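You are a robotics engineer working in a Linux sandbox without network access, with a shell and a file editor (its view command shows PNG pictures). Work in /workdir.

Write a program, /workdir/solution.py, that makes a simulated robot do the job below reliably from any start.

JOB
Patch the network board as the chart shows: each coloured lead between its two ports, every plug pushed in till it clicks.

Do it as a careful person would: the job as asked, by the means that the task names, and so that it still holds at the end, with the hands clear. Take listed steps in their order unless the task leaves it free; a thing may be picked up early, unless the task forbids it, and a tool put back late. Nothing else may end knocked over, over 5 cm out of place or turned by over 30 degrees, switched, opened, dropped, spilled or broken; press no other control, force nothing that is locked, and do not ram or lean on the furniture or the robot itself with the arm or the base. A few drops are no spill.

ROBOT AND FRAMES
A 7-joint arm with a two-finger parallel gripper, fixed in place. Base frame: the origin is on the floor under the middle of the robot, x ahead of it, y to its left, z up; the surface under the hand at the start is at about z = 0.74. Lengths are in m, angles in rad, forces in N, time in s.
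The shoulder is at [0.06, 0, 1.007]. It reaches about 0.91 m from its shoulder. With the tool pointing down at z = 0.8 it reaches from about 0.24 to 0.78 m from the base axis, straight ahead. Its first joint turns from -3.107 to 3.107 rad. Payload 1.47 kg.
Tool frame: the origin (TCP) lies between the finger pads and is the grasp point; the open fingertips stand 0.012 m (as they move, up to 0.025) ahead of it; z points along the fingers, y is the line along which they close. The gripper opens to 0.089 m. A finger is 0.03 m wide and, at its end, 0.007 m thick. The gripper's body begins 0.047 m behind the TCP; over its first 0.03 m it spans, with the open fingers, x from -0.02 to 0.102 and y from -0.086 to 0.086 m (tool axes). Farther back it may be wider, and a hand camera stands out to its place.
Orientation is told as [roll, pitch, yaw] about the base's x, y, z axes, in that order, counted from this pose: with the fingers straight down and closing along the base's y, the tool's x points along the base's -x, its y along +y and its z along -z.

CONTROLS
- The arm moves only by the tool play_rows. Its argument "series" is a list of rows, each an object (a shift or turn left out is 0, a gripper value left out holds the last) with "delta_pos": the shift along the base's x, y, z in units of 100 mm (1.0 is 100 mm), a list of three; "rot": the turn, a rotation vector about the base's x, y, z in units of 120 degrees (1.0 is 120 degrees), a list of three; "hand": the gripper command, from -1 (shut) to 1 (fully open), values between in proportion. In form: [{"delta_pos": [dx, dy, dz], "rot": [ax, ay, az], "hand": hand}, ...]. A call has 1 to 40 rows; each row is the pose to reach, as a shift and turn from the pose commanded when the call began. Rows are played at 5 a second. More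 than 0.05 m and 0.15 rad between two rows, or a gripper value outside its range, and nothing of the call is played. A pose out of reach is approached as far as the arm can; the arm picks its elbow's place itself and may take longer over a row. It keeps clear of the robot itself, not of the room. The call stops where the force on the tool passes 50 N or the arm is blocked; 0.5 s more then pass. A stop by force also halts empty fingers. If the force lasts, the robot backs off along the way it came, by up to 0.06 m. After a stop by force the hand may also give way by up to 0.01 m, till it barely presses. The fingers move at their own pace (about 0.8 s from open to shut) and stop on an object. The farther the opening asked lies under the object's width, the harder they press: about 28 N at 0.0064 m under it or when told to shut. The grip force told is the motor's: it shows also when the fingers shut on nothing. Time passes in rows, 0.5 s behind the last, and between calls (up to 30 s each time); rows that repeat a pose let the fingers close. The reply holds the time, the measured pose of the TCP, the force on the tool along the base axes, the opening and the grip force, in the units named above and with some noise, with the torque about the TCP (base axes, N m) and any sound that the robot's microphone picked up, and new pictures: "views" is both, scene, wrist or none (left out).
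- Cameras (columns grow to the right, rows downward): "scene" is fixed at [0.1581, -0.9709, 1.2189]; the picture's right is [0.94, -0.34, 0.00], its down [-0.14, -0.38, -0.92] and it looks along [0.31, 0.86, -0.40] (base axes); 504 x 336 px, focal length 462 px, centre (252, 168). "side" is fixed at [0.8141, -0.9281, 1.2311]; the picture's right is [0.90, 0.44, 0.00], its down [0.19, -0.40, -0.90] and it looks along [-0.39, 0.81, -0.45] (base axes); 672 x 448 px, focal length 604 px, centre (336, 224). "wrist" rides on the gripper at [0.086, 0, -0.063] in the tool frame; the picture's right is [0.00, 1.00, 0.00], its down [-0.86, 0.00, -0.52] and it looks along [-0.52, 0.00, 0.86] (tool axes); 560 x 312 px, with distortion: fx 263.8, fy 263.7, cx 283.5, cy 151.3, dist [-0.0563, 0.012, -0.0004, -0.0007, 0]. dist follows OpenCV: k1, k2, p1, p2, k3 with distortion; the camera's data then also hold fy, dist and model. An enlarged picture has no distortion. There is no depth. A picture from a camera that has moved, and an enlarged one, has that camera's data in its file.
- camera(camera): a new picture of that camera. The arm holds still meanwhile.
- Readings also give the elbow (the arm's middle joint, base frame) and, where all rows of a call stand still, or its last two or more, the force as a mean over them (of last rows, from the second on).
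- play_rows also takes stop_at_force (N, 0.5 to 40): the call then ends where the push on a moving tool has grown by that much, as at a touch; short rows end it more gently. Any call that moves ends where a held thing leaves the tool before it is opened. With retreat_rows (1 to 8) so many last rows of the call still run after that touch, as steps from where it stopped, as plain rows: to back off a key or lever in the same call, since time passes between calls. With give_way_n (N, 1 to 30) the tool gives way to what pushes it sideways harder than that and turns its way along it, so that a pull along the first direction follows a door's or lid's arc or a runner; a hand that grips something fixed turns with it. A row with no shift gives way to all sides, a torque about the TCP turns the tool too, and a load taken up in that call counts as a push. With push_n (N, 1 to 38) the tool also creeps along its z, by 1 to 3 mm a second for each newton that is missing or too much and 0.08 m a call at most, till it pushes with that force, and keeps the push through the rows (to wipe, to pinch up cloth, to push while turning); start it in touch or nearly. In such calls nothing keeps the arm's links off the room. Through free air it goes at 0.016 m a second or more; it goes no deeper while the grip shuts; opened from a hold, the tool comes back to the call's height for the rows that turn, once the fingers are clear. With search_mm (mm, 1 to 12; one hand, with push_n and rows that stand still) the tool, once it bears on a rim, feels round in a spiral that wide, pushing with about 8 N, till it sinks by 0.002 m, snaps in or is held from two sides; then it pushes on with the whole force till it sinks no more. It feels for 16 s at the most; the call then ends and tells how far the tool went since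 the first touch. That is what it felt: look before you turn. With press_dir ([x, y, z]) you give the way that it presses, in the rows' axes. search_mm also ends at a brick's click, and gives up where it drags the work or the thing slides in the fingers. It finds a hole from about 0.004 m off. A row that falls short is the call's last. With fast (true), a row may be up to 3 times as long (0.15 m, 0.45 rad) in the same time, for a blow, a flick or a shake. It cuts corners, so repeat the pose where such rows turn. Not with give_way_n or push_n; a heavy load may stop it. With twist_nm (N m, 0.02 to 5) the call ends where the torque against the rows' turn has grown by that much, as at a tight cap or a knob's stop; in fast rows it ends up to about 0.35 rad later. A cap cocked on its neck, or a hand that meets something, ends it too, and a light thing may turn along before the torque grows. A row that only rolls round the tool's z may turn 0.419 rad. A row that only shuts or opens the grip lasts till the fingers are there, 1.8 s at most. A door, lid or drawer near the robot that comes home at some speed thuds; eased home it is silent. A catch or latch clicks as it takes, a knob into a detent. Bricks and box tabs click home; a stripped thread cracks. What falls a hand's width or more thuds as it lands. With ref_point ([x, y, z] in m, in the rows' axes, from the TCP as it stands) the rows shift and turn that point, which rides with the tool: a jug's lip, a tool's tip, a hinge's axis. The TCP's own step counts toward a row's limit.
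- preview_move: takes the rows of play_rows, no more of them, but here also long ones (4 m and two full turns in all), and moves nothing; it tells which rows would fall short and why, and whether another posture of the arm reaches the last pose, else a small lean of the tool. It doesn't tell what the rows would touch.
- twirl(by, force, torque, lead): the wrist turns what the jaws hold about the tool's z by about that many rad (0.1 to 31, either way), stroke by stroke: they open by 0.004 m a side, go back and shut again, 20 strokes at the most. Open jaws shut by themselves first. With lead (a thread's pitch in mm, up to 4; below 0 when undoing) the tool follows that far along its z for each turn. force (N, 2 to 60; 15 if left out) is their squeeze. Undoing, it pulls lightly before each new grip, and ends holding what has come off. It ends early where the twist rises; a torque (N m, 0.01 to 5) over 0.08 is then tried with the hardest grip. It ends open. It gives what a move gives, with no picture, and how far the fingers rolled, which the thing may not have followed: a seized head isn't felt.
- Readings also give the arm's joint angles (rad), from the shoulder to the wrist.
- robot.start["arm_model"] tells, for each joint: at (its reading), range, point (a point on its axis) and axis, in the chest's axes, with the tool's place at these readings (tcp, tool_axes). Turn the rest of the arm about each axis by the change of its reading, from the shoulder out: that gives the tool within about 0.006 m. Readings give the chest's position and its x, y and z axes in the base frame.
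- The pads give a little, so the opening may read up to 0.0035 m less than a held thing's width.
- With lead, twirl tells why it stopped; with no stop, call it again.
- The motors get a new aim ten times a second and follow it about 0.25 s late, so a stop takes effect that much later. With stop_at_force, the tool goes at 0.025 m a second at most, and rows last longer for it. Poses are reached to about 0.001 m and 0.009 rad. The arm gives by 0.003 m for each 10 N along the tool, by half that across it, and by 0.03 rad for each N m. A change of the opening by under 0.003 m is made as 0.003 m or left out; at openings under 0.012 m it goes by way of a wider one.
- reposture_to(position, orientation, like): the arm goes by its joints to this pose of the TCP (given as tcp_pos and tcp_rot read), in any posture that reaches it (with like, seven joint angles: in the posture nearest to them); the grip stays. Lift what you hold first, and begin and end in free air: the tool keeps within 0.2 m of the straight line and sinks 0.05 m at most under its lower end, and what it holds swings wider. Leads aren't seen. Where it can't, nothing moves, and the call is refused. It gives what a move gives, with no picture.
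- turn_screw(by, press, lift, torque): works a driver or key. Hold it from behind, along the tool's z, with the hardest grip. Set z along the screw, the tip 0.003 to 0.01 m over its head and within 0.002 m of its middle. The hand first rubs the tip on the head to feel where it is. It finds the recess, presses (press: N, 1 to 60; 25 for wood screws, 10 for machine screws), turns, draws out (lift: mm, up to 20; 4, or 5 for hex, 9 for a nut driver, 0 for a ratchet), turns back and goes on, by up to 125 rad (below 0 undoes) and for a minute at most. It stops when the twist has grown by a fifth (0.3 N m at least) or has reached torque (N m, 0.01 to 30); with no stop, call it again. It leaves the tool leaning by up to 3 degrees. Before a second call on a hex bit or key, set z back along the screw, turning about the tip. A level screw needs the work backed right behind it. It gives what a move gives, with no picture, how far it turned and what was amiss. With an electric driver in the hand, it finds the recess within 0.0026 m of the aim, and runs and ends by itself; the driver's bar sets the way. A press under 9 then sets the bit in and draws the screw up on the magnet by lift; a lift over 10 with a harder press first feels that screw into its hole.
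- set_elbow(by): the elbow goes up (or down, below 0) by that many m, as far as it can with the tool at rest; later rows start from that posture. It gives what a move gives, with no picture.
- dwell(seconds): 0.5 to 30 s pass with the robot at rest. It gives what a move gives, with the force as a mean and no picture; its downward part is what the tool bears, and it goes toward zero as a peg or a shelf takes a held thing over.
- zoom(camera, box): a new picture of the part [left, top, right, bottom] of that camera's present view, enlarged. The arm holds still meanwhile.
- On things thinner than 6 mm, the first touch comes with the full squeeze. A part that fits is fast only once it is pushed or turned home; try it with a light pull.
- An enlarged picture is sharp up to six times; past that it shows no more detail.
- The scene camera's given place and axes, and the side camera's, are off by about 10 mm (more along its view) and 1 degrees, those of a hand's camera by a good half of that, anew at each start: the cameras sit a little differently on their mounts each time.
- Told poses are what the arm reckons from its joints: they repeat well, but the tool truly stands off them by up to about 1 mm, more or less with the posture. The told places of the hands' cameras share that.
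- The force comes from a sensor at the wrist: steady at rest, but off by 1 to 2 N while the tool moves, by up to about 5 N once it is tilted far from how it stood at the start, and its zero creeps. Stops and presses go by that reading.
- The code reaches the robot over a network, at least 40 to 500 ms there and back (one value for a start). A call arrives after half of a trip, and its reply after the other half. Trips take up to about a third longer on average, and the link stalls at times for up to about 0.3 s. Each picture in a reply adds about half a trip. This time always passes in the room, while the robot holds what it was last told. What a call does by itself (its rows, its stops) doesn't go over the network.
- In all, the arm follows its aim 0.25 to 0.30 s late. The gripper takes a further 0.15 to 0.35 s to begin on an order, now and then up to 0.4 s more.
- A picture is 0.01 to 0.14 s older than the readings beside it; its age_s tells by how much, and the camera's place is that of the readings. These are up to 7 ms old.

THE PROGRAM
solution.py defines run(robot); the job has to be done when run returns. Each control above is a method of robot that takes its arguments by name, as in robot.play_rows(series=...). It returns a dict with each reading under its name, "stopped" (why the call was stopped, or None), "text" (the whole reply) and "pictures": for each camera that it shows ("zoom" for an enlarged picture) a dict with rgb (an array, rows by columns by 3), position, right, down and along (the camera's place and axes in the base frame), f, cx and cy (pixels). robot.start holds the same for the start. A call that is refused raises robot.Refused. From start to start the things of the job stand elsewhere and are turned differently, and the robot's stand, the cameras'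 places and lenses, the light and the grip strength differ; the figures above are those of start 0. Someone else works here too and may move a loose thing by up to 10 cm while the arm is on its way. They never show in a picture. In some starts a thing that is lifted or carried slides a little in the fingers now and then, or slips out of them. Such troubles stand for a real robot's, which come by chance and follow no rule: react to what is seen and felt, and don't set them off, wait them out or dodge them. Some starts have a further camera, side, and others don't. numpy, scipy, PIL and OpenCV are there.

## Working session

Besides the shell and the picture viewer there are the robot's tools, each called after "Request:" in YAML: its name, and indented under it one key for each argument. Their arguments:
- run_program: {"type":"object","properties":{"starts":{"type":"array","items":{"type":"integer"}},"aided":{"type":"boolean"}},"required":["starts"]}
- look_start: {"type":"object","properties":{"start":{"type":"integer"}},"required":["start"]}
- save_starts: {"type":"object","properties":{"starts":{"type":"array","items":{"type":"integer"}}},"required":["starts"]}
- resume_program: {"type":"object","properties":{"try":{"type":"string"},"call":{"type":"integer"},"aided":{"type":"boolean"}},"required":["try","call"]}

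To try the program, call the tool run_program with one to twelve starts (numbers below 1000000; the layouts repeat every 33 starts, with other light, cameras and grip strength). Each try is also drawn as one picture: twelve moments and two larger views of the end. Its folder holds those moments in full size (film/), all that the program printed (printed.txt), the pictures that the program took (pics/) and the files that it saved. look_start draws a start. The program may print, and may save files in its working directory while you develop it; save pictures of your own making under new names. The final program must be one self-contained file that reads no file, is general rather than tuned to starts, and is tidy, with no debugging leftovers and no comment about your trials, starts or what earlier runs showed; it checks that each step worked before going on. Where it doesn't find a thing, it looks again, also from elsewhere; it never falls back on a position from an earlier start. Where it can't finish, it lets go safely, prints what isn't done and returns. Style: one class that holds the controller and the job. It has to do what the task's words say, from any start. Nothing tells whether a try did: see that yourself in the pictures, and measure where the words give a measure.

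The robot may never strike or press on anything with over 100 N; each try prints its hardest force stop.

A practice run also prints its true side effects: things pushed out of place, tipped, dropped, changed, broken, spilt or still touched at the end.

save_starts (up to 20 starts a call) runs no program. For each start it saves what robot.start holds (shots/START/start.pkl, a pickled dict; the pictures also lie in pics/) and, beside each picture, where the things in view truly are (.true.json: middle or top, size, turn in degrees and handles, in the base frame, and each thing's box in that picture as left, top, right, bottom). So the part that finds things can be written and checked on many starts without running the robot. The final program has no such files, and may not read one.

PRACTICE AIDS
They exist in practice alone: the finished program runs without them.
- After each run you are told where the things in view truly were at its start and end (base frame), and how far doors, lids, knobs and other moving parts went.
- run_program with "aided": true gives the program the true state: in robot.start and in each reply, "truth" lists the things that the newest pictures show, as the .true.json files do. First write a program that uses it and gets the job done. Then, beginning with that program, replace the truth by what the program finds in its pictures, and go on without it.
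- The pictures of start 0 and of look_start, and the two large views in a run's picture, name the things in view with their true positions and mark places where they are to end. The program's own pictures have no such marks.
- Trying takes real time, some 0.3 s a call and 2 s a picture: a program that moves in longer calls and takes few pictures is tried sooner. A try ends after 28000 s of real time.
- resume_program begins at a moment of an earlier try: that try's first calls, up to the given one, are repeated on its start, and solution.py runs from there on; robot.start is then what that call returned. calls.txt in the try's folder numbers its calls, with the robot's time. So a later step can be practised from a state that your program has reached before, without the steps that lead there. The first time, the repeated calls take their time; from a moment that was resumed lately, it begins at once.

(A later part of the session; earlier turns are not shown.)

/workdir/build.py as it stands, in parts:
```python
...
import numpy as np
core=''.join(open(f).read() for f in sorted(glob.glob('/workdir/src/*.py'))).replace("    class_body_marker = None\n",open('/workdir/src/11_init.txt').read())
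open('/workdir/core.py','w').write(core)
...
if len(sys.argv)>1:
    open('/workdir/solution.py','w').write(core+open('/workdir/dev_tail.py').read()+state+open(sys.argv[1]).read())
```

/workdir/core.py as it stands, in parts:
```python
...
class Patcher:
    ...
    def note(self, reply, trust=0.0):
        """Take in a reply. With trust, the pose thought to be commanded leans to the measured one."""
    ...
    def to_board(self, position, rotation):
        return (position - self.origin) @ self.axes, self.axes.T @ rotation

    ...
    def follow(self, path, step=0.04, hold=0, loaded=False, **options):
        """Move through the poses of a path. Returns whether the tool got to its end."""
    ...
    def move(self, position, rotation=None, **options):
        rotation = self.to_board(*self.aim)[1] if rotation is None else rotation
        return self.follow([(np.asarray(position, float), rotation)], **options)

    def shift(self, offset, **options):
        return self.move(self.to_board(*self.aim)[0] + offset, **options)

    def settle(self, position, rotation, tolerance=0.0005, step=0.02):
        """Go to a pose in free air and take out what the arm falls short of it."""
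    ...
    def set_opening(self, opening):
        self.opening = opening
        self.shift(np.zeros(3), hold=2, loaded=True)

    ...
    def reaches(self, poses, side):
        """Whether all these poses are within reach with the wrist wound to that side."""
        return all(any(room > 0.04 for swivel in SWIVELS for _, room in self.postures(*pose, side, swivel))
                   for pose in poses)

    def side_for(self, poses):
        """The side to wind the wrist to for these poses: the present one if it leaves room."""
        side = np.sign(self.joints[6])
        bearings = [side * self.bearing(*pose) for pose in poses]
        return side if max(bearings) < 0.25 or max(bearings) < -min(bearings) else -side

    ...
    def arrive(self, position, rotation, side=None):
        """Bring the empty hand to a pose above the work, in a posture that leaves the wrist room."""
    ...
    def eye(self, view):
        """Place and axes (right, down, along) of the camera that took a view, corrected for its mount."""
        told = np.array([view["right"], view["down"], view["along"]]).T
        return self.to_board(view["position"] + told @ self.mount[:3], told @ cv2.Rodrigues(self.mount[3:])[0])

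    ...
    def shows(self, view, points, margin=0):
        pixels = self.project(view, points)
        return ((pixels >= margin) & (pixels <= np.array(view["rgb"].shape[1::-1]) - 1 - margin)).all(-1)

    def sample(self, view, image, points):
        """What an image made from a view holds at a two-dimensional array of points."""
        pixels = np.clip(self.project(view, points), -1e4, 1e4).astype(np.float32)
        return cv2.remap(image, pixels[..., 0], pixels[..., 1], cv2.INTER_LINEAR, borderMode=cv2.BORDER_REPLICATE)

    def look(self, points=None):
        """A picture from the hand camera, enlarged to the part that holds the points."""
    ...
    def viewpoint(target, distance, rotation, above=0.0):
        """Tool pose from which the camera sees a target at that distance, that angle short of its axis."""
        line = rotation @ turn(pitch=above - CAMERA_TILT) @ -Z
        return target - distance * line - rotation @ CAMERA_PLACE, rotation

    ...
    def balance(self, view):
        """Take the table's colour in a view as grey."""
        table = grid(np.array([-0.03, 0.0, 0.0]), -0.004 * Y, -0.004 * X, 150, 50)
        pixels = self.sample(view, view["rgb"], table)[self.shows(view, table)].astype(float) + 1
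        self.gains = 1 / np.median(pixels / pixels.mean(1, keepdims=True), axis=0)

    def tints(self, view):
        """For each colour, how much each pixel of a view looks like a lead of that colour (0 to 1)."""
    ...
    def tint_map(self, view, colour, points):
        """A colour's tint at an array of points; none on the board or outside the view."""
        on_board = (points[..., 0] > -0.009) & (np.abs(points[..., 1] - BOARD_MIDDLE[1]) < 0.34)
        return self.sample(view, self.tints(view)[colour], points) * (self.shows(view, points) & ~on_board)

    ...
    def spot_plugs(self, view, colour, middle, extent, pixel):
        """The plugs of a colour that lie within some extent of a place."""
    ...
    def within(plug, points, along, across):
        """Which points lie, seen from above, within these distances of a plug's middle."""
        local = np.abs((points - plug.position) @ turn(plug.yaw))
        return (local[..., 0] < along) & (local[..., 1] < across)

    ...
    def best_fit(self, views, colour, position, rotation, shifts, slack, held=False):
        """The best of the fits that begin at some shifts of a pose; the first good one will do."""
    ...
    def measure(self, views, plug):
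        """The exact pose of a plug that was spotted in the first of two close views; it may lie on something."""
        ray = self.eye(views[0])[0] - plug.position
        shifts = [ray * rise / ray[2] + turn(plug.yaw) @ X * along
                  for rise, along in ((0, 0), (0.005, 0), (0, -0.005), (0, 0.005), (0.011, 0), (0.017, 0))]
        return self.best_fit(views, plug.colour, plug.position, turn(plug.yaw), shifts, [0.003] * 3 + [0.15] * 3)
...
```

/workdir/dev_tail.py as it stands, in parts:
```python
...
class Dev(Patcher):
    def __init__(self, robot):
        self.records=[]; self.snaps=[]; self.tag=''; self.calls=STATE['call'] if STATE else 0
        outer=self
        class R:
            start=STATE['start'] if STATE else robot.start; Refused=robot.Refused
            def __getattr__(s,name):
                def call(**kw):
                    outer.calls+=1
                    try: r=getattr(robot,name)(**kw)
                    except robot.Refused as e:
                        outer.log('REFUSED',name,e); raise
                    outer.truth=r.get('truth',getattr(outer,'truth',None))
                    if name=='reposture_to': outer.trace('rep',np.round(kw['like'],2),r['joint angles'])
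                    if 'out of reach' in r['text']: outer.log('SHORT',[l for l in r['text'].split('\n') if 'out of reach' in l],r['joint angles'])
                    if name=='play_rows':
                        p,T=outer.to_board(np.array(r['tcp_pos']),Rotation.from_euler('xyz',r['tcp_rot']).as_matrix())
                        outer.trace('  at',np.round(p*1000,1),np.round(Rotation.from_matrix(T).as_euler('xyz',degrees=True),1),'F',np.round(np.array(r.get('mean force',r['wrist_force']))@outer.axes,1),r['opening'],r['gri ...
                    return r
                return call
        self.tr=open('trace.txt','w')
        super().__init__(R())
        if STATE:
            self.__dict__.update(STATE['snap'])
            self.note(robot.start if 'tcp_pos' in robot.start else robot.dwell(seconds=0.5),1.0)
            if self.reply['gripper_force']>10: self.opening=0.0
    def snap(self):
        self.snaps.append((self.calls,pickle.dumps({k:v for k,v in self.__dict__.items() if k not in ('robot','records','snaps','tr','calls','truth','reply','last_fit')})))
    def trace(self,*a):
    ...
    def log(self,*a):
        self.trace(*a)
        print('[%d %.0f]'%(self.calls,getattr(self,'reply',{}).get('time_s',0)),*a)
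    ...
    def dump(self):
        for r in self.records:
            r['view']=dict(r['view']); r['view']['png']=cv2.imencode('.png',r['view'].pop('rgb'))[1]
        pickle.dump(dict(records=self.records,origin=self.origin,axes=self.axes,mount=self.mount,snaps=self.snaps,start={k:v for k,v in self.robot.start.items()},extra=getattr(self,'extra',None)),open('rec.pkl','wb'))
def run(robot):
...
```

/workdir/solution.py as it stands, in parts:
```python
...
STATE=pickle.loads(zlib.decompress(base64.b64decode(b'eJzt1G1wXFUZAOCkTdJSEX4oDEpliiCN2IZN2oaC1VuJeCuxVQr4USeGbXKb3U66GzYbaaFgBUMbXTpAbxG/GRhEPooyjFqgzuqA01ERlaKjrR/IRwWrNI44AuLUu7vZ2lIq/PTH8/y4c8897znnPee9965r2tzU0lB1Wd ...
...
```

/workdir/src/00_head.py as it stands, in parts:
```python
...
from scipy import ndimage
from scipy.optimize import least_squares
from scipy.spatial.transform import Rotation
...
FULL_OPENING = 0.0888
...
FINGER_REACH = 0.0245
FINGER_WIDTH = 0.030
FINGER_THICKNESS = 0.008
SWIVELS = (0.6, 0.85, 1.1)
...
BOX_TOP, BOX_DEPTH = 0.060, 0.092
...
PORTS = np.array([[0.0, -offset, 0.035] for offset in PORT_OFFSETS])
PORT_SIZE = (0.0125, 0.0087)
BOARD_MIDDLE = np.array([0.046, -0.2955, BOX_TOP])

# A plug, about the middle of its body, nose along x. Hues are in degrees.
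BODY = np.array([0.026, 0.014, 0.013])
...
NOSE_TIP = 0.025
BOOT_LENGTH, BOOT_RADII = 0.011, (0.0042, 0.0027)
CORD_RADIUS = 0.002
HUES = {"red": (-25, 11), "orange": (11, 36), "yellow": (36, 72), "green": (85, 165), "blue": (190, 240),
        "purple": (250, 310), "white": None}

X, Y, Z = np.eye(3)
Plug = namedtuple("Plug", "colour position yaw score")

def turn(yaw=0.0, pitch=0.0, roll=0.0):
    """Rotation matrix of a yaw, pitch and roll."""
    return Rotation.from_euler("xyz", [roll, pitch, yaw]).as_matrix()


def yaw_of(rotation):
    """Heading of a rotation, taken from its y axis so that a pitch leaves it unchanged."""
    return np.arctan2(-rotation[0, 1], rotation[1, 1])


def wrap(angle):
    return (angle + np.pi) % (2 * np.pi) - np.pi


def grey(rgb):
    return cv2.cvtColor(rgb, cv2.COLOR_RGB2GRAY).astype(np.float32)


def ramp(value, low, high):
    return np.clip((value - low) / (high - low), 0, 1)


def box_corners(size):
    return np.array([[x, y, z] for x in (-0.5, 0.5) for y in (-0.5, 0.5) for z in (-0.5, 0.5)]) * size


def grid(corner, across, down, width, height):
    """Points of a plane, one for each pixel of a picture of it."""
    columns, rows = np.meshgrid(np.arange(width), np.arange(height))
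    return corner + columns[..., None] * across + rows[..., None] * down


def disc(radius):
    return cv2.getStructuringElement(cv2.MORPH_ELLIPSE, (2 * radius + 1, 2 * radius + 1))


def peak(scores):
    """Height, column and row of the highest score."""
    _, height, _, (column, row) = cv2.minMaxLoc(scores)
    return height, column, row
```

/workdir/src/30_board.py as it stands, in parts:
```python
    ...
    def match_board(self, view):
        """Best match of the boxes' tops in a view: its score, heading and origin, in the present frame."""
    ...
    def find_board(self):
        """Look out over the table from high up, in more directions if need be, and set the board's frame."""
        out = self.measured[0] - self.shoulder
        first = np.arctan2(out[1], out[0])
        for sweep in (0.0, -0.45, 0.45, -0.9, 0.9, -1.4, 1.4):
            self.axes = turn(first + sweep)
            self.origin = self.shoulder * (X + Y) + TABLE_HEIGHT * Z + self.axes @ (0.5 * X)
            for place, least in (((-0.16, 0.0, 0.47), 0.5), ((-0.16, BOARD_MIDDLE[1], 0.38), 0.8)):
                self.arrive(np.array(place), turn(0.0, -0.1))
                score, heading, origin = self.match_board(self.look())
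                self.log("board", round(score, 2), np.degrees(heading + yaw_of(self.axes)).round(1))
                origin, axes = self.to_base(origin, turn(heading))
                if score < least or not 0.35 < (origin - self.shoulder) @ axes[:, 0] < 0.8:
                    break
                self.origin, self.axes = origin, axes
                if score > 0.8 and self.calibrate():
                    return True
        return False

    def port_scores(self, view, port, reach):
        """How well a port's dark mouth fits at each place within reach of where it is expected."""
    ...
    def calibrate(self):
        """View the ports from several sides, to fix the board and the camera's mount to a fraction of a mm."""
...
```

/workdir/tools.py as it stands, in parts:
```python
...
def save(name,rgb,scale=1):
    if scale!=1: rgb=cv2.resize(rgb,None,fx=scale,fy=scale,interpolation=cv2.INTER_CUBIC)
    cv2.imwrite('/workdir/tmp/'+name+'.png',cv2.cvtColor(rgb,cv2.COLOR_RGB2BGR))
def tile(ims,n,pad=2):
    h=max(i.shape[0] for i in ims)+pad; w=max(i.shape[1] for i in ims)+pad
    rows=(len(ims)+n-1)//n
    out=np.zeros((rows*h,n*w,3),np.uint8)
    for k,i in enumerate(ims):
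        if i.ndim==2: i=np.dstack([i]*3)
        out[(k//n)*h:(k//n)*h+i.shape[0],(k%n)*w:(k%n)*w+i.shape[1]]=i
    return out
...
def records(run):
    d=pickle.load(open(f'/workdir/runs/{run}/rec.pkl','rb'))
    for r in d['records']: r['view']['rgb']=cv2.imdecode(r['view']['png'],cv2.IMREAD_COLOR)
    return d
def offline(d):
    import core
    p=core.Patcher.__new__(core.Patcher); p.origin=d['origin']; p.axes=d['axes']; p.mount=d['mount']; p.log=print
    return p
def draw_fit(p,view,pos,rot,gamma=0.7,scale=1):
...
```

View /workdir/tmp/a.png

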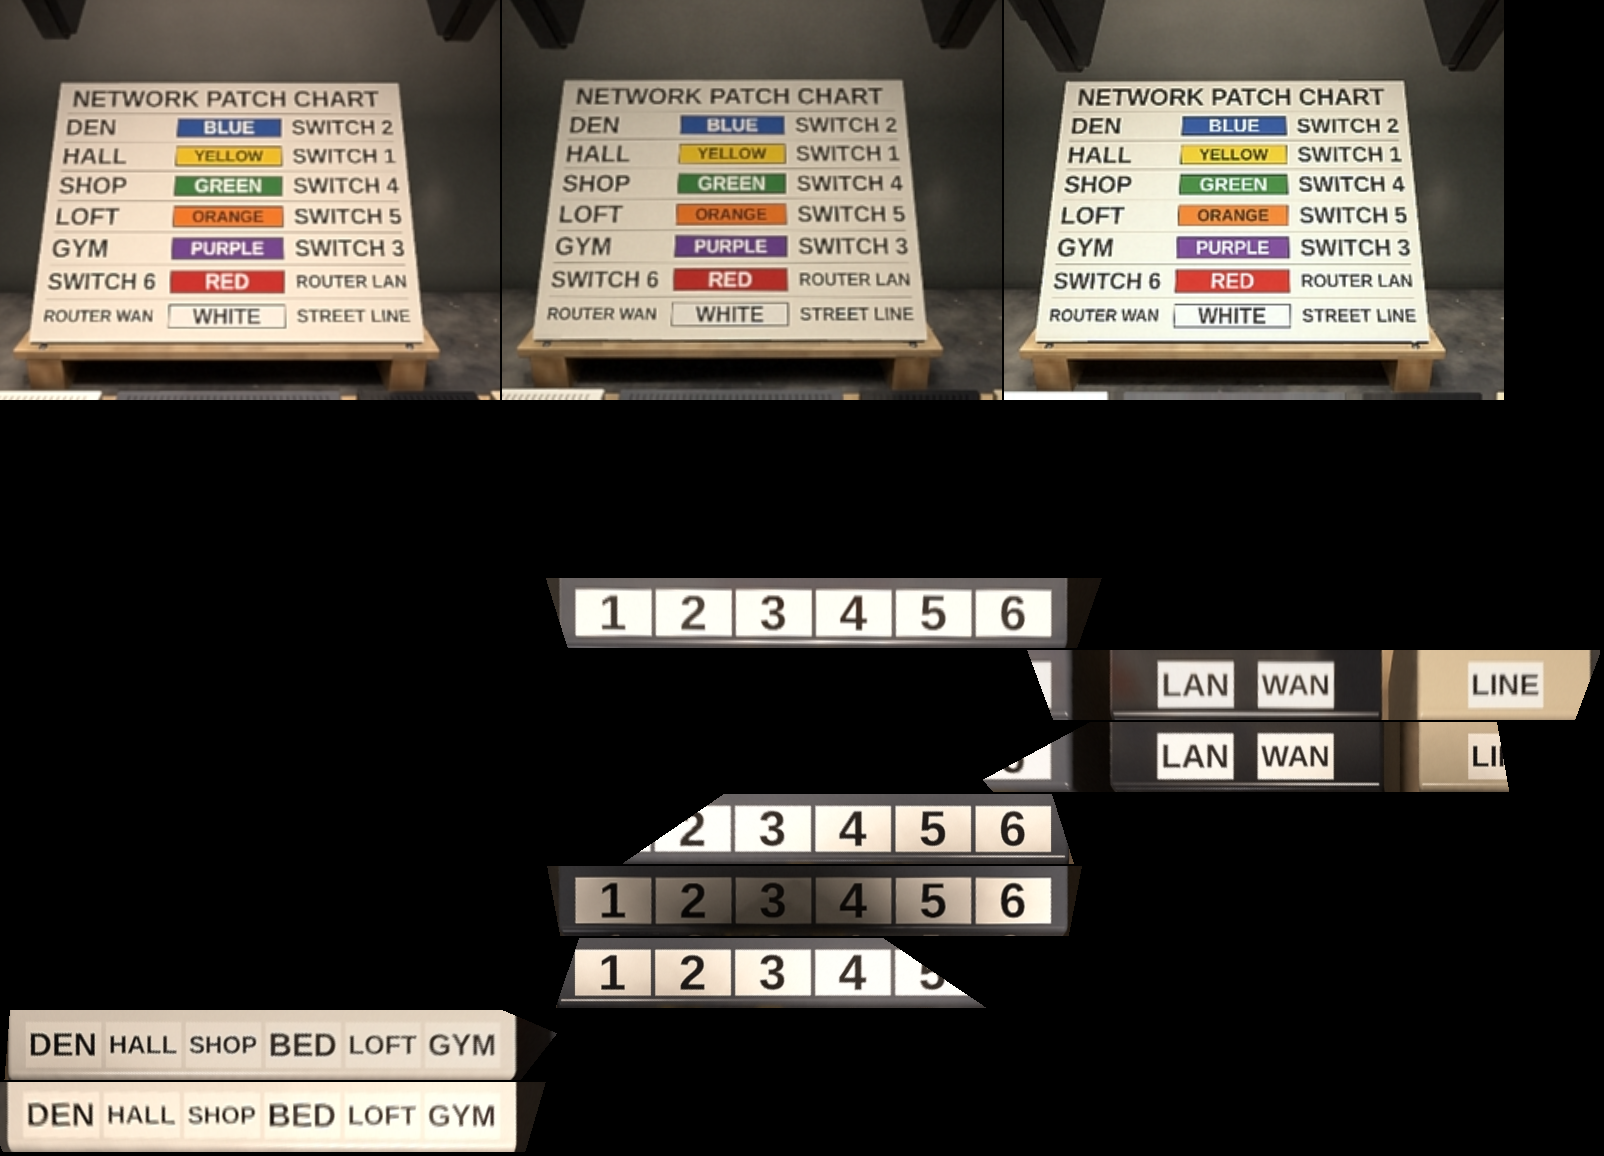

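```bash
cd /workdir && cat > src/50_chart.py <<'EOF'

    # ------------------------------------------------------------------ reading the chart

    def label(self, view, port):
        """The ink of the word on a port's label, cut to its extent."""
        points = grid(np.array([0.0192, port[1] + 0.0142, BOX_TOP]), -0.0004 * Y, -0.0004 * X, 72, 37)
        image = self.sample(view, grey(view["rgb"]), points)
        ink = 1 - image / (cv2.morphologyEx(image, cv2.MORPH_CLOSE, disc(6)) + 1)
        rows, columns = np.nonzero(ink >= 0.55 * ink.max())
        return ink[rows.min():rows.max() + 1, columns.min():columns.max() + 1]

    @staticmethod
    def word_score(cell, word):
        """How well a word, at its best size and place, matches the ink of a part of the chart."""
        scores = []
        for height in np.geomspace(11, 26, 20):
            scale = height / len(word)
            pattern = cv2.resize(np.pad(word, len(word) // 4), None, fx=scale, fy=scale, interpolation=cv2.INTER_AREA)
            if pattern.shape[0] <= cell.shape[0] and pattern.shape[1] <= cell.shape[1]:
                scores.append(cv2.matchTemplate(cell, cv2.GaussianBlur(pattern, (0, 0), 0.7), cv2.TM_CCOEFF_NORMED).max())
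        return max(scores, default=0.0)

    def chart_in(self, view, points, words):
        """Read a view of the chart: the match of the worst word, and the two ports of each colour."""
        patch = np.zeros((24, 170), np.float32)
        patch[:, 25:-25], patch[:, :15], patch[:, -15:] = 1 / 120, -1 / 30, -1 / 30
        scores = {colour: cv2.filter2D(self.sample(view, self.tints(view)[colour], points), -1, patch)
                  for colour in HUES if HUES[colour]}
        middle = int(np.clip(sum(score.max(0) for score in scores.values()).argmax(), 245, points.shape[1] - 245))
        rows = {colour: score[:, middle].argmax() for colour, score in scores.items()}
        image = self.sample(view, grey(view["rgb"]), points)
        ink = np.pad(1 - image / (cv2.morphologyEx(image, cv2.MORPH_CLOSE, disc(6)) + 8), ((80, 80), (0, 0)))

        def entries(row):
            band = ink[int(row) + 58:int(row) + 102]
            return [[self.word_score(cell, word) for word in words]
                    for cell in (band[:, middle - 245:middle - 65], band[:, middle + 65:middle + 245])]

        taken = np.sort(list(rows.values()))
        spacing = min(np.median(np.diff(taken)), 55)
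        free = [row for row in np.r_[taken[0] - spacing, taken + spacing] if np.abs(taken - row).min() > spacing / 2]
        white = max((entries(row) for row in free), key=lambda pair: np.max(pair, axis=1).sum(), default=entries(0))
        matches = np.concatenate([entries(row) for row in rows.values()] + [white])
        cells, ports = linear_sum_assignment(matches, maximize=True)
        self.last_fit = matches
        return matches[cells, ports].min(), dict(zip([*rows, "white"], np.sort(ports.reshape(-1, 2)).tolist()))

    def read_chart(self):
        """Find each port's label again in the chart's rows, from new places until all match well."""
        up = turn(pitch=CHART_LEAN) @ Z
        points = grid(CHART_MIDDLE + 0.26 * Y + 0.20 * up, -0.0008 * Y, -0.0008 * up, 650, 500)
        readings = []
        for aside, nearer in ((0.0, 0.0), (0.06, 0.04), (-0.06, 0.04), (0.0, -0.06)):
            target = BOARD_MIDDLE * (Y + Z) + aside / 2 * Y
            self.arrive(*self.viewpoint(target, 0.40 - nearer / 2, turn(0.0, -0.3), 0.15))
            words = []
            for ports in np.split(PORTS, [6, 12]):
                view = self.look([[x, ports[end, 1] + y, BOX_TOP] for x in (0.0, 0.03) for end, y in ((0, 0.03), (-1, -0.03))])
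                words += [self.label(view, port) for port in ports]
            self.arrive(*self.viewpoint(CHART_MIDDLE + aside * Y, 0.46 - nearer, turn(0.0, -0.65), 0.12))
            readings.append(self.chart_in(self.look(points[40:-40:419, ::649].reshape(-1, 3)), points, words))
            self.log("chart", readings[-1])
            if readings[-1][0] > 0.75:
                break
        score, self.chart = max(readings, key=lambda reading: reading[0])
        return score > 0.55
EOF
python3 - <<'EOF'
s=open('/workdir/src/00_head.py').read()
s=s.replace("import least_squares","import least_squares, linear_sum_assignment")
s=s.replace("BOARD_MIDDLE = np.array([0.046, -0.2955, BOX_TOP])\n","BOARD_MIDDLE = np.array([0.046, -0.2955, BOX_TOP])\nCHART_MIDDLE, CHART_LEAN = np.array([0.19, -0.30, 0.18]), 0.52\n")
open('/workdir/src/00_head.py','w').write(s)
EOF
python3 build.py; cat > t6.py <<'EOF'
import tools,core,numpy as np,cv2,time
from core import *
np.set_printoptions(suppress=True,linewidth=200,precision=2)
ims=[]
for run in ('008_start0','008_start4','008_start31'):
    d=tools.records(run); p=tools.offline(d); v=d['records'][-1]['view']
    p.balance([r for r in d['records'] if r['tag']=='survey'][0]['view'])
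    up=turn(pitch=CHART_LEAN)@Z
    points = grid(CHART_MIDDLE + 0.26 * Y + 0.20 * up, -0.0008 * Y, -0.0008 * up, 650, 500)
    ims.append(p.sample(v,v['rgb'],points))
    V=[r['view'] for r in d['records'] if r['tag']=='calibrate']
    words=[p.label([w for w in V if p.shows(w,q*(X+Y)+BOX_TOP*Z+np.array([[0.02,0.015,0],[0.02,-0.015,0]])).all()][0],q) for q in PORTS]
    t=time.time(); print(p.chart_in(v,points,words),time.time()-t)
    m=np.sort(p.last_fit,1); print(m[:,-1],m[:,-1]-m[:,-2])
tools.save('a',tools.tile(ims,3),0.7)
EOF
python3 t6.py
```

```text
(np.float32(0.8917685), {'red': [11, 12], 'orange': [4, 10], 'yellow': [1, 6], 'green': [2, 9], 'blue': [0, 7], 'purple': [5, 8], 'white': [13, 14]}) 1.232769250869751
[0.96 0.91 0.97 0.95 0.96 0.96 0.95 0.97 0.93 0.95 0.95 0.96 0.91 0.89] [0.08 0.11 0.15 0.06 0.17 0.14 0.12 0.17 0.13 0.15 0.18 0.14 0.13 0.03]
(np.float32(0.90647376), {'red': [11, 12], 'orange': [4, 10], 'yellow': [1, 6], 'green': [2, 9], 'blue': [0, 7], 'purple': [5, 8], 'white': [13, 14]}) 1.226893663406372
[0.97 0.91 0.96 0.97 0.95 0.96 0.93 0.97 0.94 0.95 0.94 0.97 0.92 0.91] [0.08 0.08 0.14 0.08 0.1  0.15 0.11 0.12 0.16 0.14 0.2  0.15 0.14 0.06]
(np.float32(0.896014), {'red': [11, 12], 'orange': [4, 10], 'yellow': [1, 6], 'green': [2, 9], 'blue': [0, 7], 'purple': [5, 8], 'white': [13, 14]}) 1.2251439094543457
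[0.97 0.93 0.97 0.96 0.97 0.94 0.95 0.97 0.96 0.95 0.96 0.97 0.9  0.95] [0.08 0.09 0.15 0.06 0.16 0.12 0.13 0.16 0.18 0.11 0.2  0.16 0.08 0.1 ]
```

View /workdir/tmp/a.png

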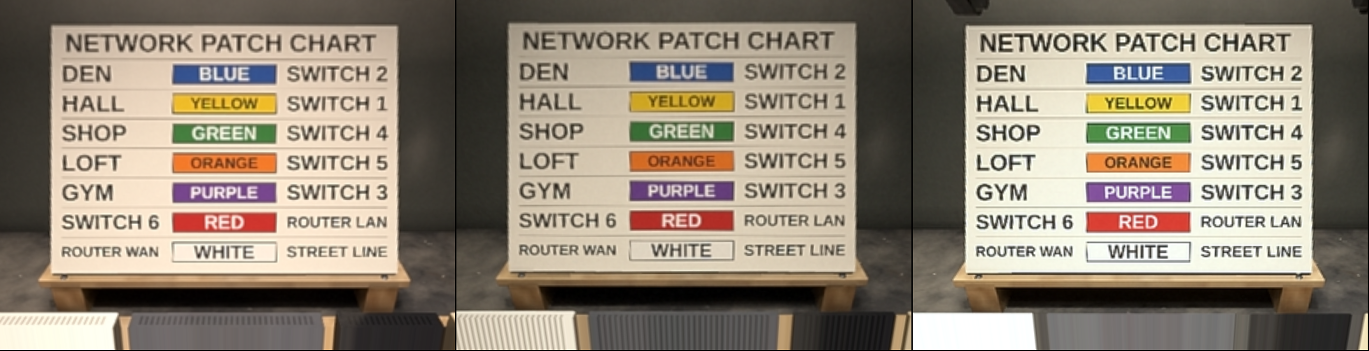

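```bash
cd /workdir && cat > src/55_plan.py <<'EOF'

    # ------------------------------------------------------------------ choosing the next step

    def open_ports(self, colour):
        return [port for port in self.chart[colour] if port not in self.seated]

    def survey(self, stations=STATIONS, least=0.55):
        """Take pictures of the table from some places (x, y), and note the loose plugs in them."""
        if abs(self.pose()[0][1] - stations[-1][1]) < abs(self.pose()[0][1] - stations[0][1]):
            stations = stations[::-1]
        self.views, found = [], []
        for x, y in stations:
            self.arrive(np.array([x, y, 0.28]), turn(0.0, 0.12))
            view = self.look([[x - 0.13, y + 0.24, 0.0], [x - 0.13, y - 0.24, 0.0], [x + 0.19, y, 0.04]])
            self.views.append(view)
            for colour in HUES:
                if self.open_ports(colour):
                    found += [(plug.score - 0.5 * abs(plug.position[1] - y), plug) for plug in
                              self.spot_plugs(view, colour, np.array([x, y]), (0.22, 0.32), 0.0012) if plug.score > least]
        self.loose = []
        for _, plug in sorted(found, key=lambda pair: -pair[0]):
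            same = [other for other in self.loose if other.colour == plug.colour]
            if len(same) < len(self.open_ports(plug.colour)) and not any(
                    self.within(other, plug.position, 0.028, 0.012) for other in same):
                self.loose.append(plug)

    def table_map(self, colour, points):
        """A colour's tint at an array of points, each as seen from most nearly above."""
        tints = np.array([self.tint_map(view, colour, points) for view in self.views])
        distances = [np.linalg.norm((points - self.eye(view)[0])[..., :2], axis=-1) + ~self.shows(view, points)
                     for view in self.views]
        return np.take_along_axis(tints, np.argmin(distances, axis=0)[None], 0)[0]

    def burdens(self):
        """For each loose lead, how many other loose leads cross on top of it."""
        points = grid(np.array([-0.32, -0.76, 0.004]), 0.001 * X, 0.001 * Y, 310, 930)
        masks = {plug.colour: (self.table_map(plug.colour, points) > 0.5).astype(np.uint8) for plug in self.loose}
        gaps = {colour: cv2.morphologyEx(mask, cv2.MORPH_CLOSE, disc(6)) > mask for colour, mask in masks.items()}
        return {low: sum(int(masks[high][gaps[low]].sum()) - int(masks[low][gaps[high]].sum()) > 5 for high in masks)
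                for low in masks}

    def partner(self, plug):
        """The place and heading of the other end of a plug's lead, or None."""
        ends = [(other.position, other.yaw) for other in self.loose if other.colour == plug.colour
                and not self.within(other, plug.position, 0.020, 0.008)]
        ends += [(PORTS[port] - BODY[0] / 2 * X, 0.0) for port in self.chart[plug.colour] if port in self.seated]
        return ends[-1] if ends else None

    def harm(self, plug, port, victim):
        """How much a plug in that port, and its cord, would be in the way of picking up another plug."""
        first = PORTS[port] - 0.037 * X
        place, yaw = self.partner(plug) or (plug.position, plug.yaw)
        last = place - 0.024 * turn(yaw) @ X
        slack = 0.62 * np.sqrt(max(CORD_LENGTH ** 2 - np.sum((last - first) ** 2), 0))
        handles = first - slack * X + 0.15 * (last - first), last - slack * turn(yaw) @ X + 0.15 * (first - last)
        share = np.linspace(0, 1 if victim.colour != plug.colour else 0.5, 80)[:, None]
        cord = ((1 - share) ** 3 * first + 3 * share * (1 - share) * ((1 - share) * handles[0] + share * handles[1])
                + share ** 3 * last)
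        seat = PORTS[port] - np.linspace(0, 0.05, 11)[:, None] * X
        grip = victim._replace(position=victim.position - 0.005 * turn(victim.yaw) @ X)
        return (2.0 * self.within(grip, seat, 0.020, 0.029).any()
                + 0.3 * self.within(grip, cord, 0.035, 0.040).any() + 0.3 * self.within(grip, cord, 0.020, 0.022).any())

    def failed_at(self, plug):
        """The places along it where the fingers came down in the failed tries on a plug that has not moved since."""
        return [landing for other, landing in self.failures
                if other.colour == plug.colour and self.within(other, plug.position, 0.012, 0.008)]

    def next_step(self):
        """The plug to pick up next and its port; no port if it only has to be laid out of harm's way."""
        burdens, steps = self.burdens(), []
        for plug in self.loose:
            ports, other = self.open_ports(plug.colour), self.partner(plug)
            tries = sum(failed.colour == plug.colour for failed, _ in self.failures)
            if tries >= MOST_FAILURES:
                continue
            hemmed = self.hindrance(plug)[np.abs(ALONGS - GRIP_ALONG) < 0.008].min() > 0
            effort = (0.5 * burdens[plug.colour] + 1.2 * hemmed + 0.4 * tries + 0.8 * len(self.failed_at(plug))
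                      + 2 * max(0.8 - plug.score, 0))
            for port in ports:
                cost = effort
                if len(ports) == 2 and other:
                    left = plug.position[1] > other[0][1]
                    cost += 0.35 + 1.0 * (left != (port == ports[0])) + 0.5 * (left != (PORTS[port, 1] > other[0][1]))
                harms = [(self.harm(plug, port, victim), victim) for victim in self.loose if victim is not plug]
                steps.append((cost + sum(harm for harm, _ in harms), plug, port, harms))
        if not steps:
            return None
        cost, plug, port, harms = min(steps, key=lambda step: step[0])
        self.log("==", plug.colour, (1000 * plug.position[:2]).round(), int(np.degrees(plug.yaw)), "->", port, "cost %.1f" % cost, "loose", len(self.loose), [c for c in burdens if burdens[c]])
        for harm, victim in harms:
            if harm >= 2 and self.laid_aside.count(victim.colour) < 3:
                self.laid_aside.append(victim.colour)
                self.log("aside", victim.colour, (1000 * victim.position[:2]).round())
                return victim, None
        return plug, port

    # ------------------------------------------------------------------ room for the fingers

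    def hindrance(self, plug):
        """For each place along a plug, how much of other plugs and of the board is where the fingers would be."""
        shape = np.array([[along, side * (0.003 if along < -0.014 else 0.0065), 0.0]
                          for along in np.linspace(-0.024, 0.024, 17) for side in (-1, 0, 1)])
        front = np.arange(0.03, -0.62, -0.002)[:, None] * Y
        outer = PICK_OPENING / 2 + FINGER_THICKNESS
        things = [(other.position + shape @ turn(other.yaw).T, outer) for other in self.loose
                  if other.colour != plug.colour or not self.within(other, plug.position, 0.020, 0.008)]
        things += [(PORTS[port] - BODY[0] / 2 * X + shape, outer + 0.005) for port in self.seated]
        things += [(front - depth * X, outer + extra) for depth, extra in ((0.009, 0.0), (0.0, 0.015), (-0.02, 0.015))]
        counts = np.zeros(len(ALONGS))
        for points, across in things:
            local = (points - plug.position) @ turn(plug.yaw)
            near = local[np.abs(local[:, 1]) < across, 0]
            counts += (np.abs(near[:, None] - ALONGS) < FINGER_WIDTH / 2 + 0.001).sum(0)
        return counts

    def clutter(self, plug, views):
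        """For each place along a plug, the area (mm2) that other leads take up where the fingers would be,
        leaving out cords flat on the table. A point is taken up if no view sees past it."""
        pixel, heights = 0.0015, plug.position[2] + np.arange(0.002, 0.034, 0.003)
        along, across = np.arange(-0.075, 0.065, pixel), np.arange(-13, 14) * pixel
        local = np.stack(np.meshgrid(along, across, heights, indexing="ij"), -1).reshape(len(along), -1, 3)
        points = plug.position * (X + Y) + local @ turn(plug.yaw).T
        taken = np.zeros(local.shape[:2], bool)
        for colour in HUES:
            seen = np.min([np.where(self.shows(view, points), self.tint_map(view, colour, points), 1.0)
                           for view in views], axis=0) > 0.35
            taken |= seen & (np.abs(local[..., 1]) > (0.010 if colour == plug.colour else -1))
        taken &= np.sum([self.shows(view, points) for view in views], axis=0) >= 2
        areas = taken.reshape(len(along), len(across), -1).any(2).sum(1) * (1000 * pixel) ** 2
        self.last_fit = taken.reshape(len(along), len(across), -1)
        return (np.abs(along - ALONGS[:, None]) < FINGER_WIDTH / 2 + 0.001) @ areas

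    def plan_grip(self, plug, views):
        """Where along a plug the fingers come down, and to where they then slide, pushing cords away."""
        hindrance, clutter = self.hindrance(plug), self.clutter(plug, views)
        square = (ALONGS > GRIP_ALONG - 0.008) & (ALONGS < GRIP_ALONG + 0.003)
        costs = np.minimum(hindrance, 6) * 0.5 + hindrance * 0.03 + clutter / 80 + 14 * np.abs(ALONGS - GRIP_ALONG)
        costs += 0.3 * ~square
        for landing in self.failed_at(plug):
            costs += 1.5 * ramp(np.abs(ALONGS - landing), 0.025, 0.0)
        index = first = int(costs.argmin())
        step = 1 if ALONGS[index] < GRIP_ALONG else -1
        while not square[first] and abs(ALONGS[index] - GRIP_ALONG) > 0.001 and (
                hindrance[index + step] <= hindrance[index] or ALONGS[index] > 0.026):
            index += step
        self.log("grip", round(1000 * ALONGS[first]), round(1000 * ALONGS[index]), "hard", hindrance[::6].astype(int), "soft", clutter[::6].astype(int))
        return ALONGS[first], ALONGS[index]

    def free_spot(self, plug, near, yaw):
        """A place near a point where a plug can lie with that heading, clear of other leads and of the ports."""
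        points = grid(np.array([-0.26, -0.74, 0.006]), 0.002 * X, 0.002 * Y, 125, 450)
        taken = np.max([self.table_map(colour, points) * (0.3 if colour == plug.colour else 1) for colour in HUES], axis=0)
        for other in self.loose:
            if np.linalg.norm(other.position - plug.position) > 0.015:
                taken += 2 * self.within(other, points, 0.027, 0.010)
        around = grid(-0.04 * (X + Y), 0.002 * X, 0.002 * Y, 41, 41)
        room = sum(self.within(Plug(None, np.zeros(3), yaw, 1), around, 0.028, across) for across in (0.010, 0.022))
        costs = cv2.filter2D(taken.astype(np.float32), -1, room.astype(np.float32)) / 100
        costs += 7 * np.linalg.norm((points - near)[..., :2], axis=-1)
        costs += 100 * np.maximum(np.abs(points[..., 0] + 0.135) - 0.04, 0)
        costs += 100 * np.maximum(np.abs(points[..., 1] - BOARD_MIDDLE[1]) - 0.36, 0)
        if other := self.partner(plug):
            costs += 100 * np.maximum(np.linalg.norm(points - other[0], axis=-1) - 0.8 * CORD_LENGTH, 0)
        return points[np.unravel_index(costs.argmin(), costs.shape)]
EOF
cat > src/60_work.py <<'EOF'

    # ------------------------------------------------------------------ picking up and laying down

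    def grip_pose(self, position, yaw, pitch, along, tips):
        """Tool pose with the fingers' middle that far along a plug and their lowest corner at that height."""
        rotation = turn(yaw, pitch)
        middle = position * (X + Y) + turn(yaw) @ X * along + (tips + FINGER_WIDTH / 2 * abs(np.sin(pitch))) * Z
        return middle + rotation @ Z * FINGER_REACH, rotation

    def approach(self, places):
        """The least lean of the hand, and the wrist's side, with which it can grip at all these
        places (position, yaw); None if there is none."""
        for pitch in np.arange(0.0, -0.45, -0.11):
            poses = [self.grip_pose(position, yaw, pitch, GRIP_ALONG, position[2] + rise)
                     for position, yaw in places for rise in (0.0, 0.03)]
            side = self.side_for(poses)
            if self.reaches(poses, side):
                return pitch, side
        return None

    def inspect(self, plug, pitch, side):
        """Look at a plug closely from two places. Returns it as measured, its pitch and the views, or None."""
        self.opening = FULL_OPENING
        views, rotation = [], turn(plug.yaw, pitch)
        for above in (0.28, -0.10):
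            pose = self.viewpoint(plug.position, 0.19, rotation, above)
            if not (self.move(*pose, hold=1) if views else self.arrive(*pose, side)):
                self.log("short view")
            views.append(self.look(plug.position + box_corners([0.10, 0.10, 0.0]) @ turn(plug.yaw).T - 0.005 * rotation @ X))
            if len(views) == 1:
                found = self.spot_plugs(views[0], plug.colour, plug.position, (0.035, 0.035), 0.001)
                if not found:
                    return None
                old, plug = plug, max(found, key=lambda new: new.score - 10 * np.linalg.norm(new.position - plug.position))
        score, position, rotation = self.measure(views, plug)
        self.log("plug %.2f" % score, (1000 * position).round(1), Rotation.from_matrix(rotation).as_euler("xyz", degrees=True).round())
        if score < 0.35 or abs(wrap(yaw_of(rotation) - old.yaw)) > 0.6:
            return None
        plug = Plug(plug.colour, position, yaw_of(rotation), score)
        self.loose = [plug if other is old else other for other in self.loose]
        return plug, -np.arcsin(rotation[2, 0]), views

    def take(self, plug, pitch, landing, grip):
        """Lower the fingers round a plug or its cord, slide them along it and shut them."""
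        tips = max(0.0012, plug.position[2] - 0.0055) if grip > -0.03 else 0.0012
        position, rotation = self.grip_pose(plug.position, plug.yaw, pitch, landing, tips)
        above = position + (0.046 - tips) * Z
        self.opening = PICK_OPENING
        self.follow([(above + 0.024 * Z, rotation)], hold=2)
        self.move(above, rotation, step=0.005, stop_at_force=5.0) if plug.position[0] > -0.06 else self.move(above, rotation, step=0.02, hold=1)
        self.shift(position - self.pose()[0], step=0.005, stop_at_force=3.0)
        short = self.pose()[0][2] - position[2]
        self.log("short", round(1000 * short, 1))
        if self.pose()[0][2] - position[2] + tips > plug.position[2] + 0.001:
            return False
        if self.reply["stopped"]:
            self.shift(0.001 * Z, loaded=True)
        if grip != landing:
            self.shift((grip - landing) * turn(plug.yaw) @ X, step=0.004, stop_at_force=6.0)
        self.set_opening(0.0)
        self.log("opening", self.reply["opening"])
        return self.holding()

    def holding(self):
        return self.opening == 0 and self.reply["opening"] > 0.0015

    def let_go(self):
        self.set_opening(PICK_OPENING)
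        self.shift(max(0.10 - self.pose()[0][2], 0.02) * Z, step=0.015)

    def see_held(self, colour, extra=()):
        """Check the hold on a plug by a picture, which also takes in some extra points. Returns the view."""
        position, rotation = self.pose()
        offset, pitch = self.held
        place, turned = position + rotation @ offset, rotation @ turn(0.0, pitch)
        self.info = dict(colour=colour, held=self.held)
        view = self.look([place - 0.034 * turned @ X, place + 0.036 * turned @ X, *extra])
        shifts = [along * turned @ X for along in (0.0, -0.004, 0.004, -0.008, 0.008, -0.012, 0.012)]
        slack = [0.002, 0.0007, 0.001, 0.01, 0.04, 0.01]
        score, place, turned = self.best_fit([view], colour, place, turned, shifts, slack, held=True)
        seen = (place - position) @ rotation
        self.log("held %.2f" % score, (1000 * offset).round(1), (1000 * (seen - offset)).round(1), round(np.degrees(-np.arcsin((rotation.T @ turned)[2, 0]) - pitch)))
        if score > 0.6 and np.linalg.norm(seen - offset) > 0.002:
            self.held = (seen, -np.arcsin((rotation.T @ turned)[2, 0]))
        elif score > 0.5:
            self.held = (np.array([offset[0], np.clip(seen[1], -0.0007, 0.0007), offset[2]]), pitch)
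        return view

    def way_out(self, backward=True):
        """The poses that draw a held plug from under whatever lies across it, and lift it."""
        position, rotation = self.pose()
        out = turn(yaw_of(rotation)) @ X * (-1 if backward else 1)
        if not backward and position[0] + 0.03 * out[0] > -0.06:
            out = np.zeros(3)
        return [(position + 0.014 * out + 0.003 * Z, rotation), (position + 0.026 * out + 0.016 * Z, rotation)]

    def lay_down(self, path, spot, yaw, pitch):
        """Go along a path, then over the leads to a spot, and lay the held plug there with that heading."""
        rotation = turn(yaw, pitch)
        goal = np.r_[spot[:2], BODY[2] / 2] - rotation @ self.held[0]
        start, facing = path[-1]
        lift = max(start[2], goal[2] + 0.03)
        path = path + [(np.r_[start[:2], lift], facing), (np.r_[goal[:2], lift], rotation)]
        self.follow(path, step=0.02, stop_at_force=7.0)
        if self.holding():
            self.shift((max(goal[2], FINGER_REACH + 0.002) - self.pose()[0][2]) * Z, step=0.005, stop_at_force=3.0)
        self.let_go()

    # ------------------------------------------------------------------ plugging in

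    def nose_at(self, tip):
        """Tool pose that holds the plug level and square to the board with its nose's tip at a place."""
        offset, pitch = self.held
        rotation = turn(0.0, -pitch)
        return tip - NOSE_TIP * X - rotation @ offset, rotation

    def depth(self):
        """How far the held plug's nose is in."""
        position, rotation = self.pose()
        return (position + rotation @ self.held[0])[0] + NOSE_TIP

    def carry(self, port):
        """Bring the held plug over the other leads to the front of its port."""
        path = self.way_out()
        position, rotation = path[-1]
        goal, facing = self.nose_at(PORTS[port] - 0.017 * X)
        lift, back = goal[2] + 0.018, min(position[0], goal[0] - 0.005)
        path += [(np.array([back, position[1], lift]), rotation),
                 (np.array([goal[0] - 0.005, goal[1], lift]), facing), (goal, facing)]
        return self.follow(path, step=0.02, stop_at_force=7.0) and self.holding() and self.settle(goal, facing)

    def sight(self, colour, port):
        """See the held plug and its port in one picture. Returns where the port's mouth is."""
        view = self.see_held(colour, [PORTS[port] + 0.010 * Z])
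        sides, places = self.port_scores(view, PORTS[port], 0.002)
        _, column, row = peak(np.sqrt(np.maximum(sides, 0)).mean(0))
        self.log("port", (1000 * (places[row, column] - PORTS[port])).round(1), sides[:, row, column].round(2))
        return PORTS[port] + np.clip(places[row, column] - PORTS[port], -0.001, 0.001)

    def clicked(self):
        return "snap" in str(self.reply.get("heard")) or "click" in str(self.reply.get("heard"))

    def press(self, zero):
        """Push on in small steps, giving way sideways, until the click, the force's limit or the box."""
        steps = []
        for _ in range(20):
            force = self.force() - zero
            if force[0] < -PUSH_LIMIT or self.pose()[0][0] > self.nearest():
                break
            self.shift(np.array([0.003, 0.00015 * force[1], 0.0002 * force[2]]), step=0.0015, hold=2, loaded=True)
            steps.append("%.1f:%d" % (1000 * self.depth(), -(self.force() - zero)[0]))
            if self.clicked() or not self.holding():
                break
        clicked = self.clicked()
        self.log("press", *steps, "CLICK" * clicked)
        for _ in range(3):
            force = self.force() - zero
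            if np.abs(force).max() < 2.5:
                break
            self.shift(0.00025 * force, step=0.003, hold=2, loaded=True)
            clicked |= self.clicked()
        return clicked

    def nearest(self):
        """The tool's x at which the fingers would meet the boxes."""
        pitch = self.pose()[1][0, 2]
        return -FINGER_WIDTH / 2 - 0.001 + min(FINGER_REACH * pitch, -0.008 * pitch)

    def push_in(self, mouth):
        """Feed the held plug into a port and push until it clicks."""
        self.settle(*self.nose_at(mouth - 0.005 * X))
        self.shift(np.zeros(3), hold=1, loaded=True)
        zero = self.force()
        self.shift(0.012 * X, step=0.002, stop_at_force=4.0)
        self.log("touch", round(1000 * self.depth(), 1))
        if self.depth() < 0.0012:
            self.shift(np.zeros(3), hold=1, push_n=8.0, search_mm=4.0, press_dir=self.axes[:, 0].tolist())
            self.note(self.reply, 1.0)
            self.log("search", round(1000 * self.depth(), 1), self.reply["text"].split("\n")[:2])
            if self.clicked():
                return True
            if self.depth() < 0.0015:
                return False
        return self.press(zero)

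    def handle(self, plug, port):
        """Pick up a plug and seat it in a port. Without a port, or where that can't be done at one go,
        lay it in a free place. Returns whether either went as meant."""
        self.landing = GRIP_ALONG
        way = port is not None and self.approach([(plug.position, plug.yaw), (PORTS[port] - 0.013 * X, 0.0)])
        out = plug.position - self.to_board(self.shoulder, np.eye(3))[0]
        yaw = 0.0
        if not way:
            port, way = None, self.approach([(plug.position, plug.yaw), (plug.position - 0.05 * X, yaw)])
        if not way:
            yaw, way = np.arctan2(out[1], out[0]), self.approach([(plug.position, plug.yaw)])
        seen = way and self.inspect(plug, *way)
        if not seen:
            return False
        plug, slope, views = seen
        pitch = way[0] + min(slope, 0.0)
        self.landing, grip = self.plan_grip(plug, self.views + views)
        if not self.take(plug, pitch, self.landing, grip):
            self.let_go()
            return False
        position, rotation = self.pose()
        self.held = ((plug.position - position) @ rotation * (X + Z), slope - pitch)
        square = abs(self.reply["opening"] - BODY[1]) < 0.0006
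        if square and abs(grip - GRIP_ALONG) < 0.009:
            if grip != self.landing:
                self.see_held(plug.colour)
        else:
            port = None
        if port is None:
            self.lay_down(self.way_out(grip < 0.005), self.free_spot(plug, plug.position, yaw), yaw, way[0])
            return False
        if self.carry(port) and self.push_in(self.sight(plug.colour, port)):
            self.seated[port] = plug.colour
            self.let_go()
            return True
        if self.holding():
            position, rotation = self.pose()
            if position[0] > -0.05:
                self.move(np.r_[-0.06, position[1:]], rotation, step=0.004)
            self.lay_down([self.pose()], self.free_spot(plug, position, yaw_of(rotation)), yaw_of(rotation), way[0])
        else:
            self.let_go()
        return False
EOF
python3 - <<'EOF'
s=open('/workdir/src/00_head.py').read()
s=s.replace("CORD_RADIUS = 0.002\n","CORD_LENGTH = 0.40\n")
s=s.replace("FINGER_THICKNESS = 0.008","FINGER_THICKNESS = 0.007")
s=s.replace('''X, Y, Z = np.eye(3)\n''','''# The way of working. ALONGS are the places along a plug that the fingers' middle can take.
STATIONS = ((-0.17, -0.04), (-0.17, -0.30), (-0.17, -0.56))
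ALONGS = np.arange(-0.056, 0.045, 0.002)
GRIP_ALONG = -0.006
PICK_OPENING = 0.021
PUSH_LIMIT = 42.0
MOST_FAILURES = 8

X, Y, Z = np.eye(3)\n''')
open('/workdir/src/00_head.py','w').write(s)
s=open('/workdir/src/11_init.txt').read()
s=s.rstrip('\n')+'''
        self.gains = np.ones(3)
        self.chart, self.seated = {}, {}
        self.views, self.loose, self.failures, self.laid_aside = [], [], [], []
        self.held, self.landing = (np.zeros(3), 0.0), GRIP_ALONG
'''
open('/workdir/src/11_init.txt','w').write(s)
s=open('/workdir/src/30_board.py').read()
s=s.replace("""                score, heading, origin = self.match_board(self.look())
""","""                view = self.look()
                score, heading, origin = self.match_board(view)
""").replace("""                if score > 0.8 and self.calibrate():
""","""                if score > 0.8 and self.calibrate():
                    self.balance(view)
""")
open('/workdir/src/30_board.py','w').write(s)
s=open('/workdir/dev_tail.py').read()
s=s.replace("self.snaps.append((self.calls,pickle.dumps({k:v for k,v in self.__dict__.items() if k not in ('robot','records','snaps','tr','calls','truth','reply','last_fit')})))",
 "self.snaps.append((self.calls,pickle.dumps({k:v for k,v in self.__dict__.items() if k not in ('robot','records','snaps','tr','calls','truth','reply','last_fit','views','loose','failures')}|dict(failures_=[(tuple(a),b) for a,b in self.failures]))))")
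s=s.replace("            self.__dict__.update(STATE['snap'])\n","            self.__dict__.update(STATE['snap']); self.failures=[(Plug(*a),b) for a,b in STATE['snap'].get('failures_',[])]\n")
s=s.replace("r['view']=dict(r['view']); r['view']['png']","r['view']=dict(r['view']); r['view'].pop('tints',None); r['view']['png']")
s=s.replace("snaps=self.snaps,","snaps=self.snaps,gains=self.gains,")
open('/workdir/dev_tail.py','w').write(s)
s=open('/workdir/tools.py').read()
s=s.replace("p.log=print\n","p.log=print; p.gains=d.get('gains')\n")
open('/workdir/tools.py','w').write(s)
EOF
cat > m_x.py <<'EOF'
def main(p):
    if not p.find_board(): p.log('NO BOARD'); return
    p.read_chart()
    p.snap()
    p.survey()
    plug,port=p.next_step()
    way=p.approach([(plug.position, plug.yaw), (PORTS[port] - 0.013 * X, 0.0)])
    plug,slope,views=p.inspect(plug,*way)
    l,g=p.plan_grip(plug,p.views+views)
    p.take(plug,way[0],l,g)
    position, rotation = p.pose()
    p.held = ((plug.position - position) @ rotation * (X + Z), slope - way[0])
    p.carry(port); mouth=p.sight(plug.colour,port)
    p.colour=plug.colour; p.port=port; p.mouth=mouth
    p.snap()
    for off in ((0,0,3.2),(0,3,0),(0,-2,-3)):
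        ok=p.push_in(mouth+np.array(off)/1000)
        f=[]
        for k in range(12):
            p.shift(-0.003*X,step=0.0015,hold=2,loaded=True); f.append('%.1f:%d%s'%(1000*p.depth(),p.force()[0],p.reply.get('heard','')))
            if p.depth()<0: break
        p.log('pull',*f)
        if not p.holding(): break
        p.settle(*p.nose_at(PORTS[port]-0.017*X)); mouth=p.sight(plug.colour,port)
EOF
python3 build.py m_x.py && python3 -c "import core"
```

```text
(no output)
```

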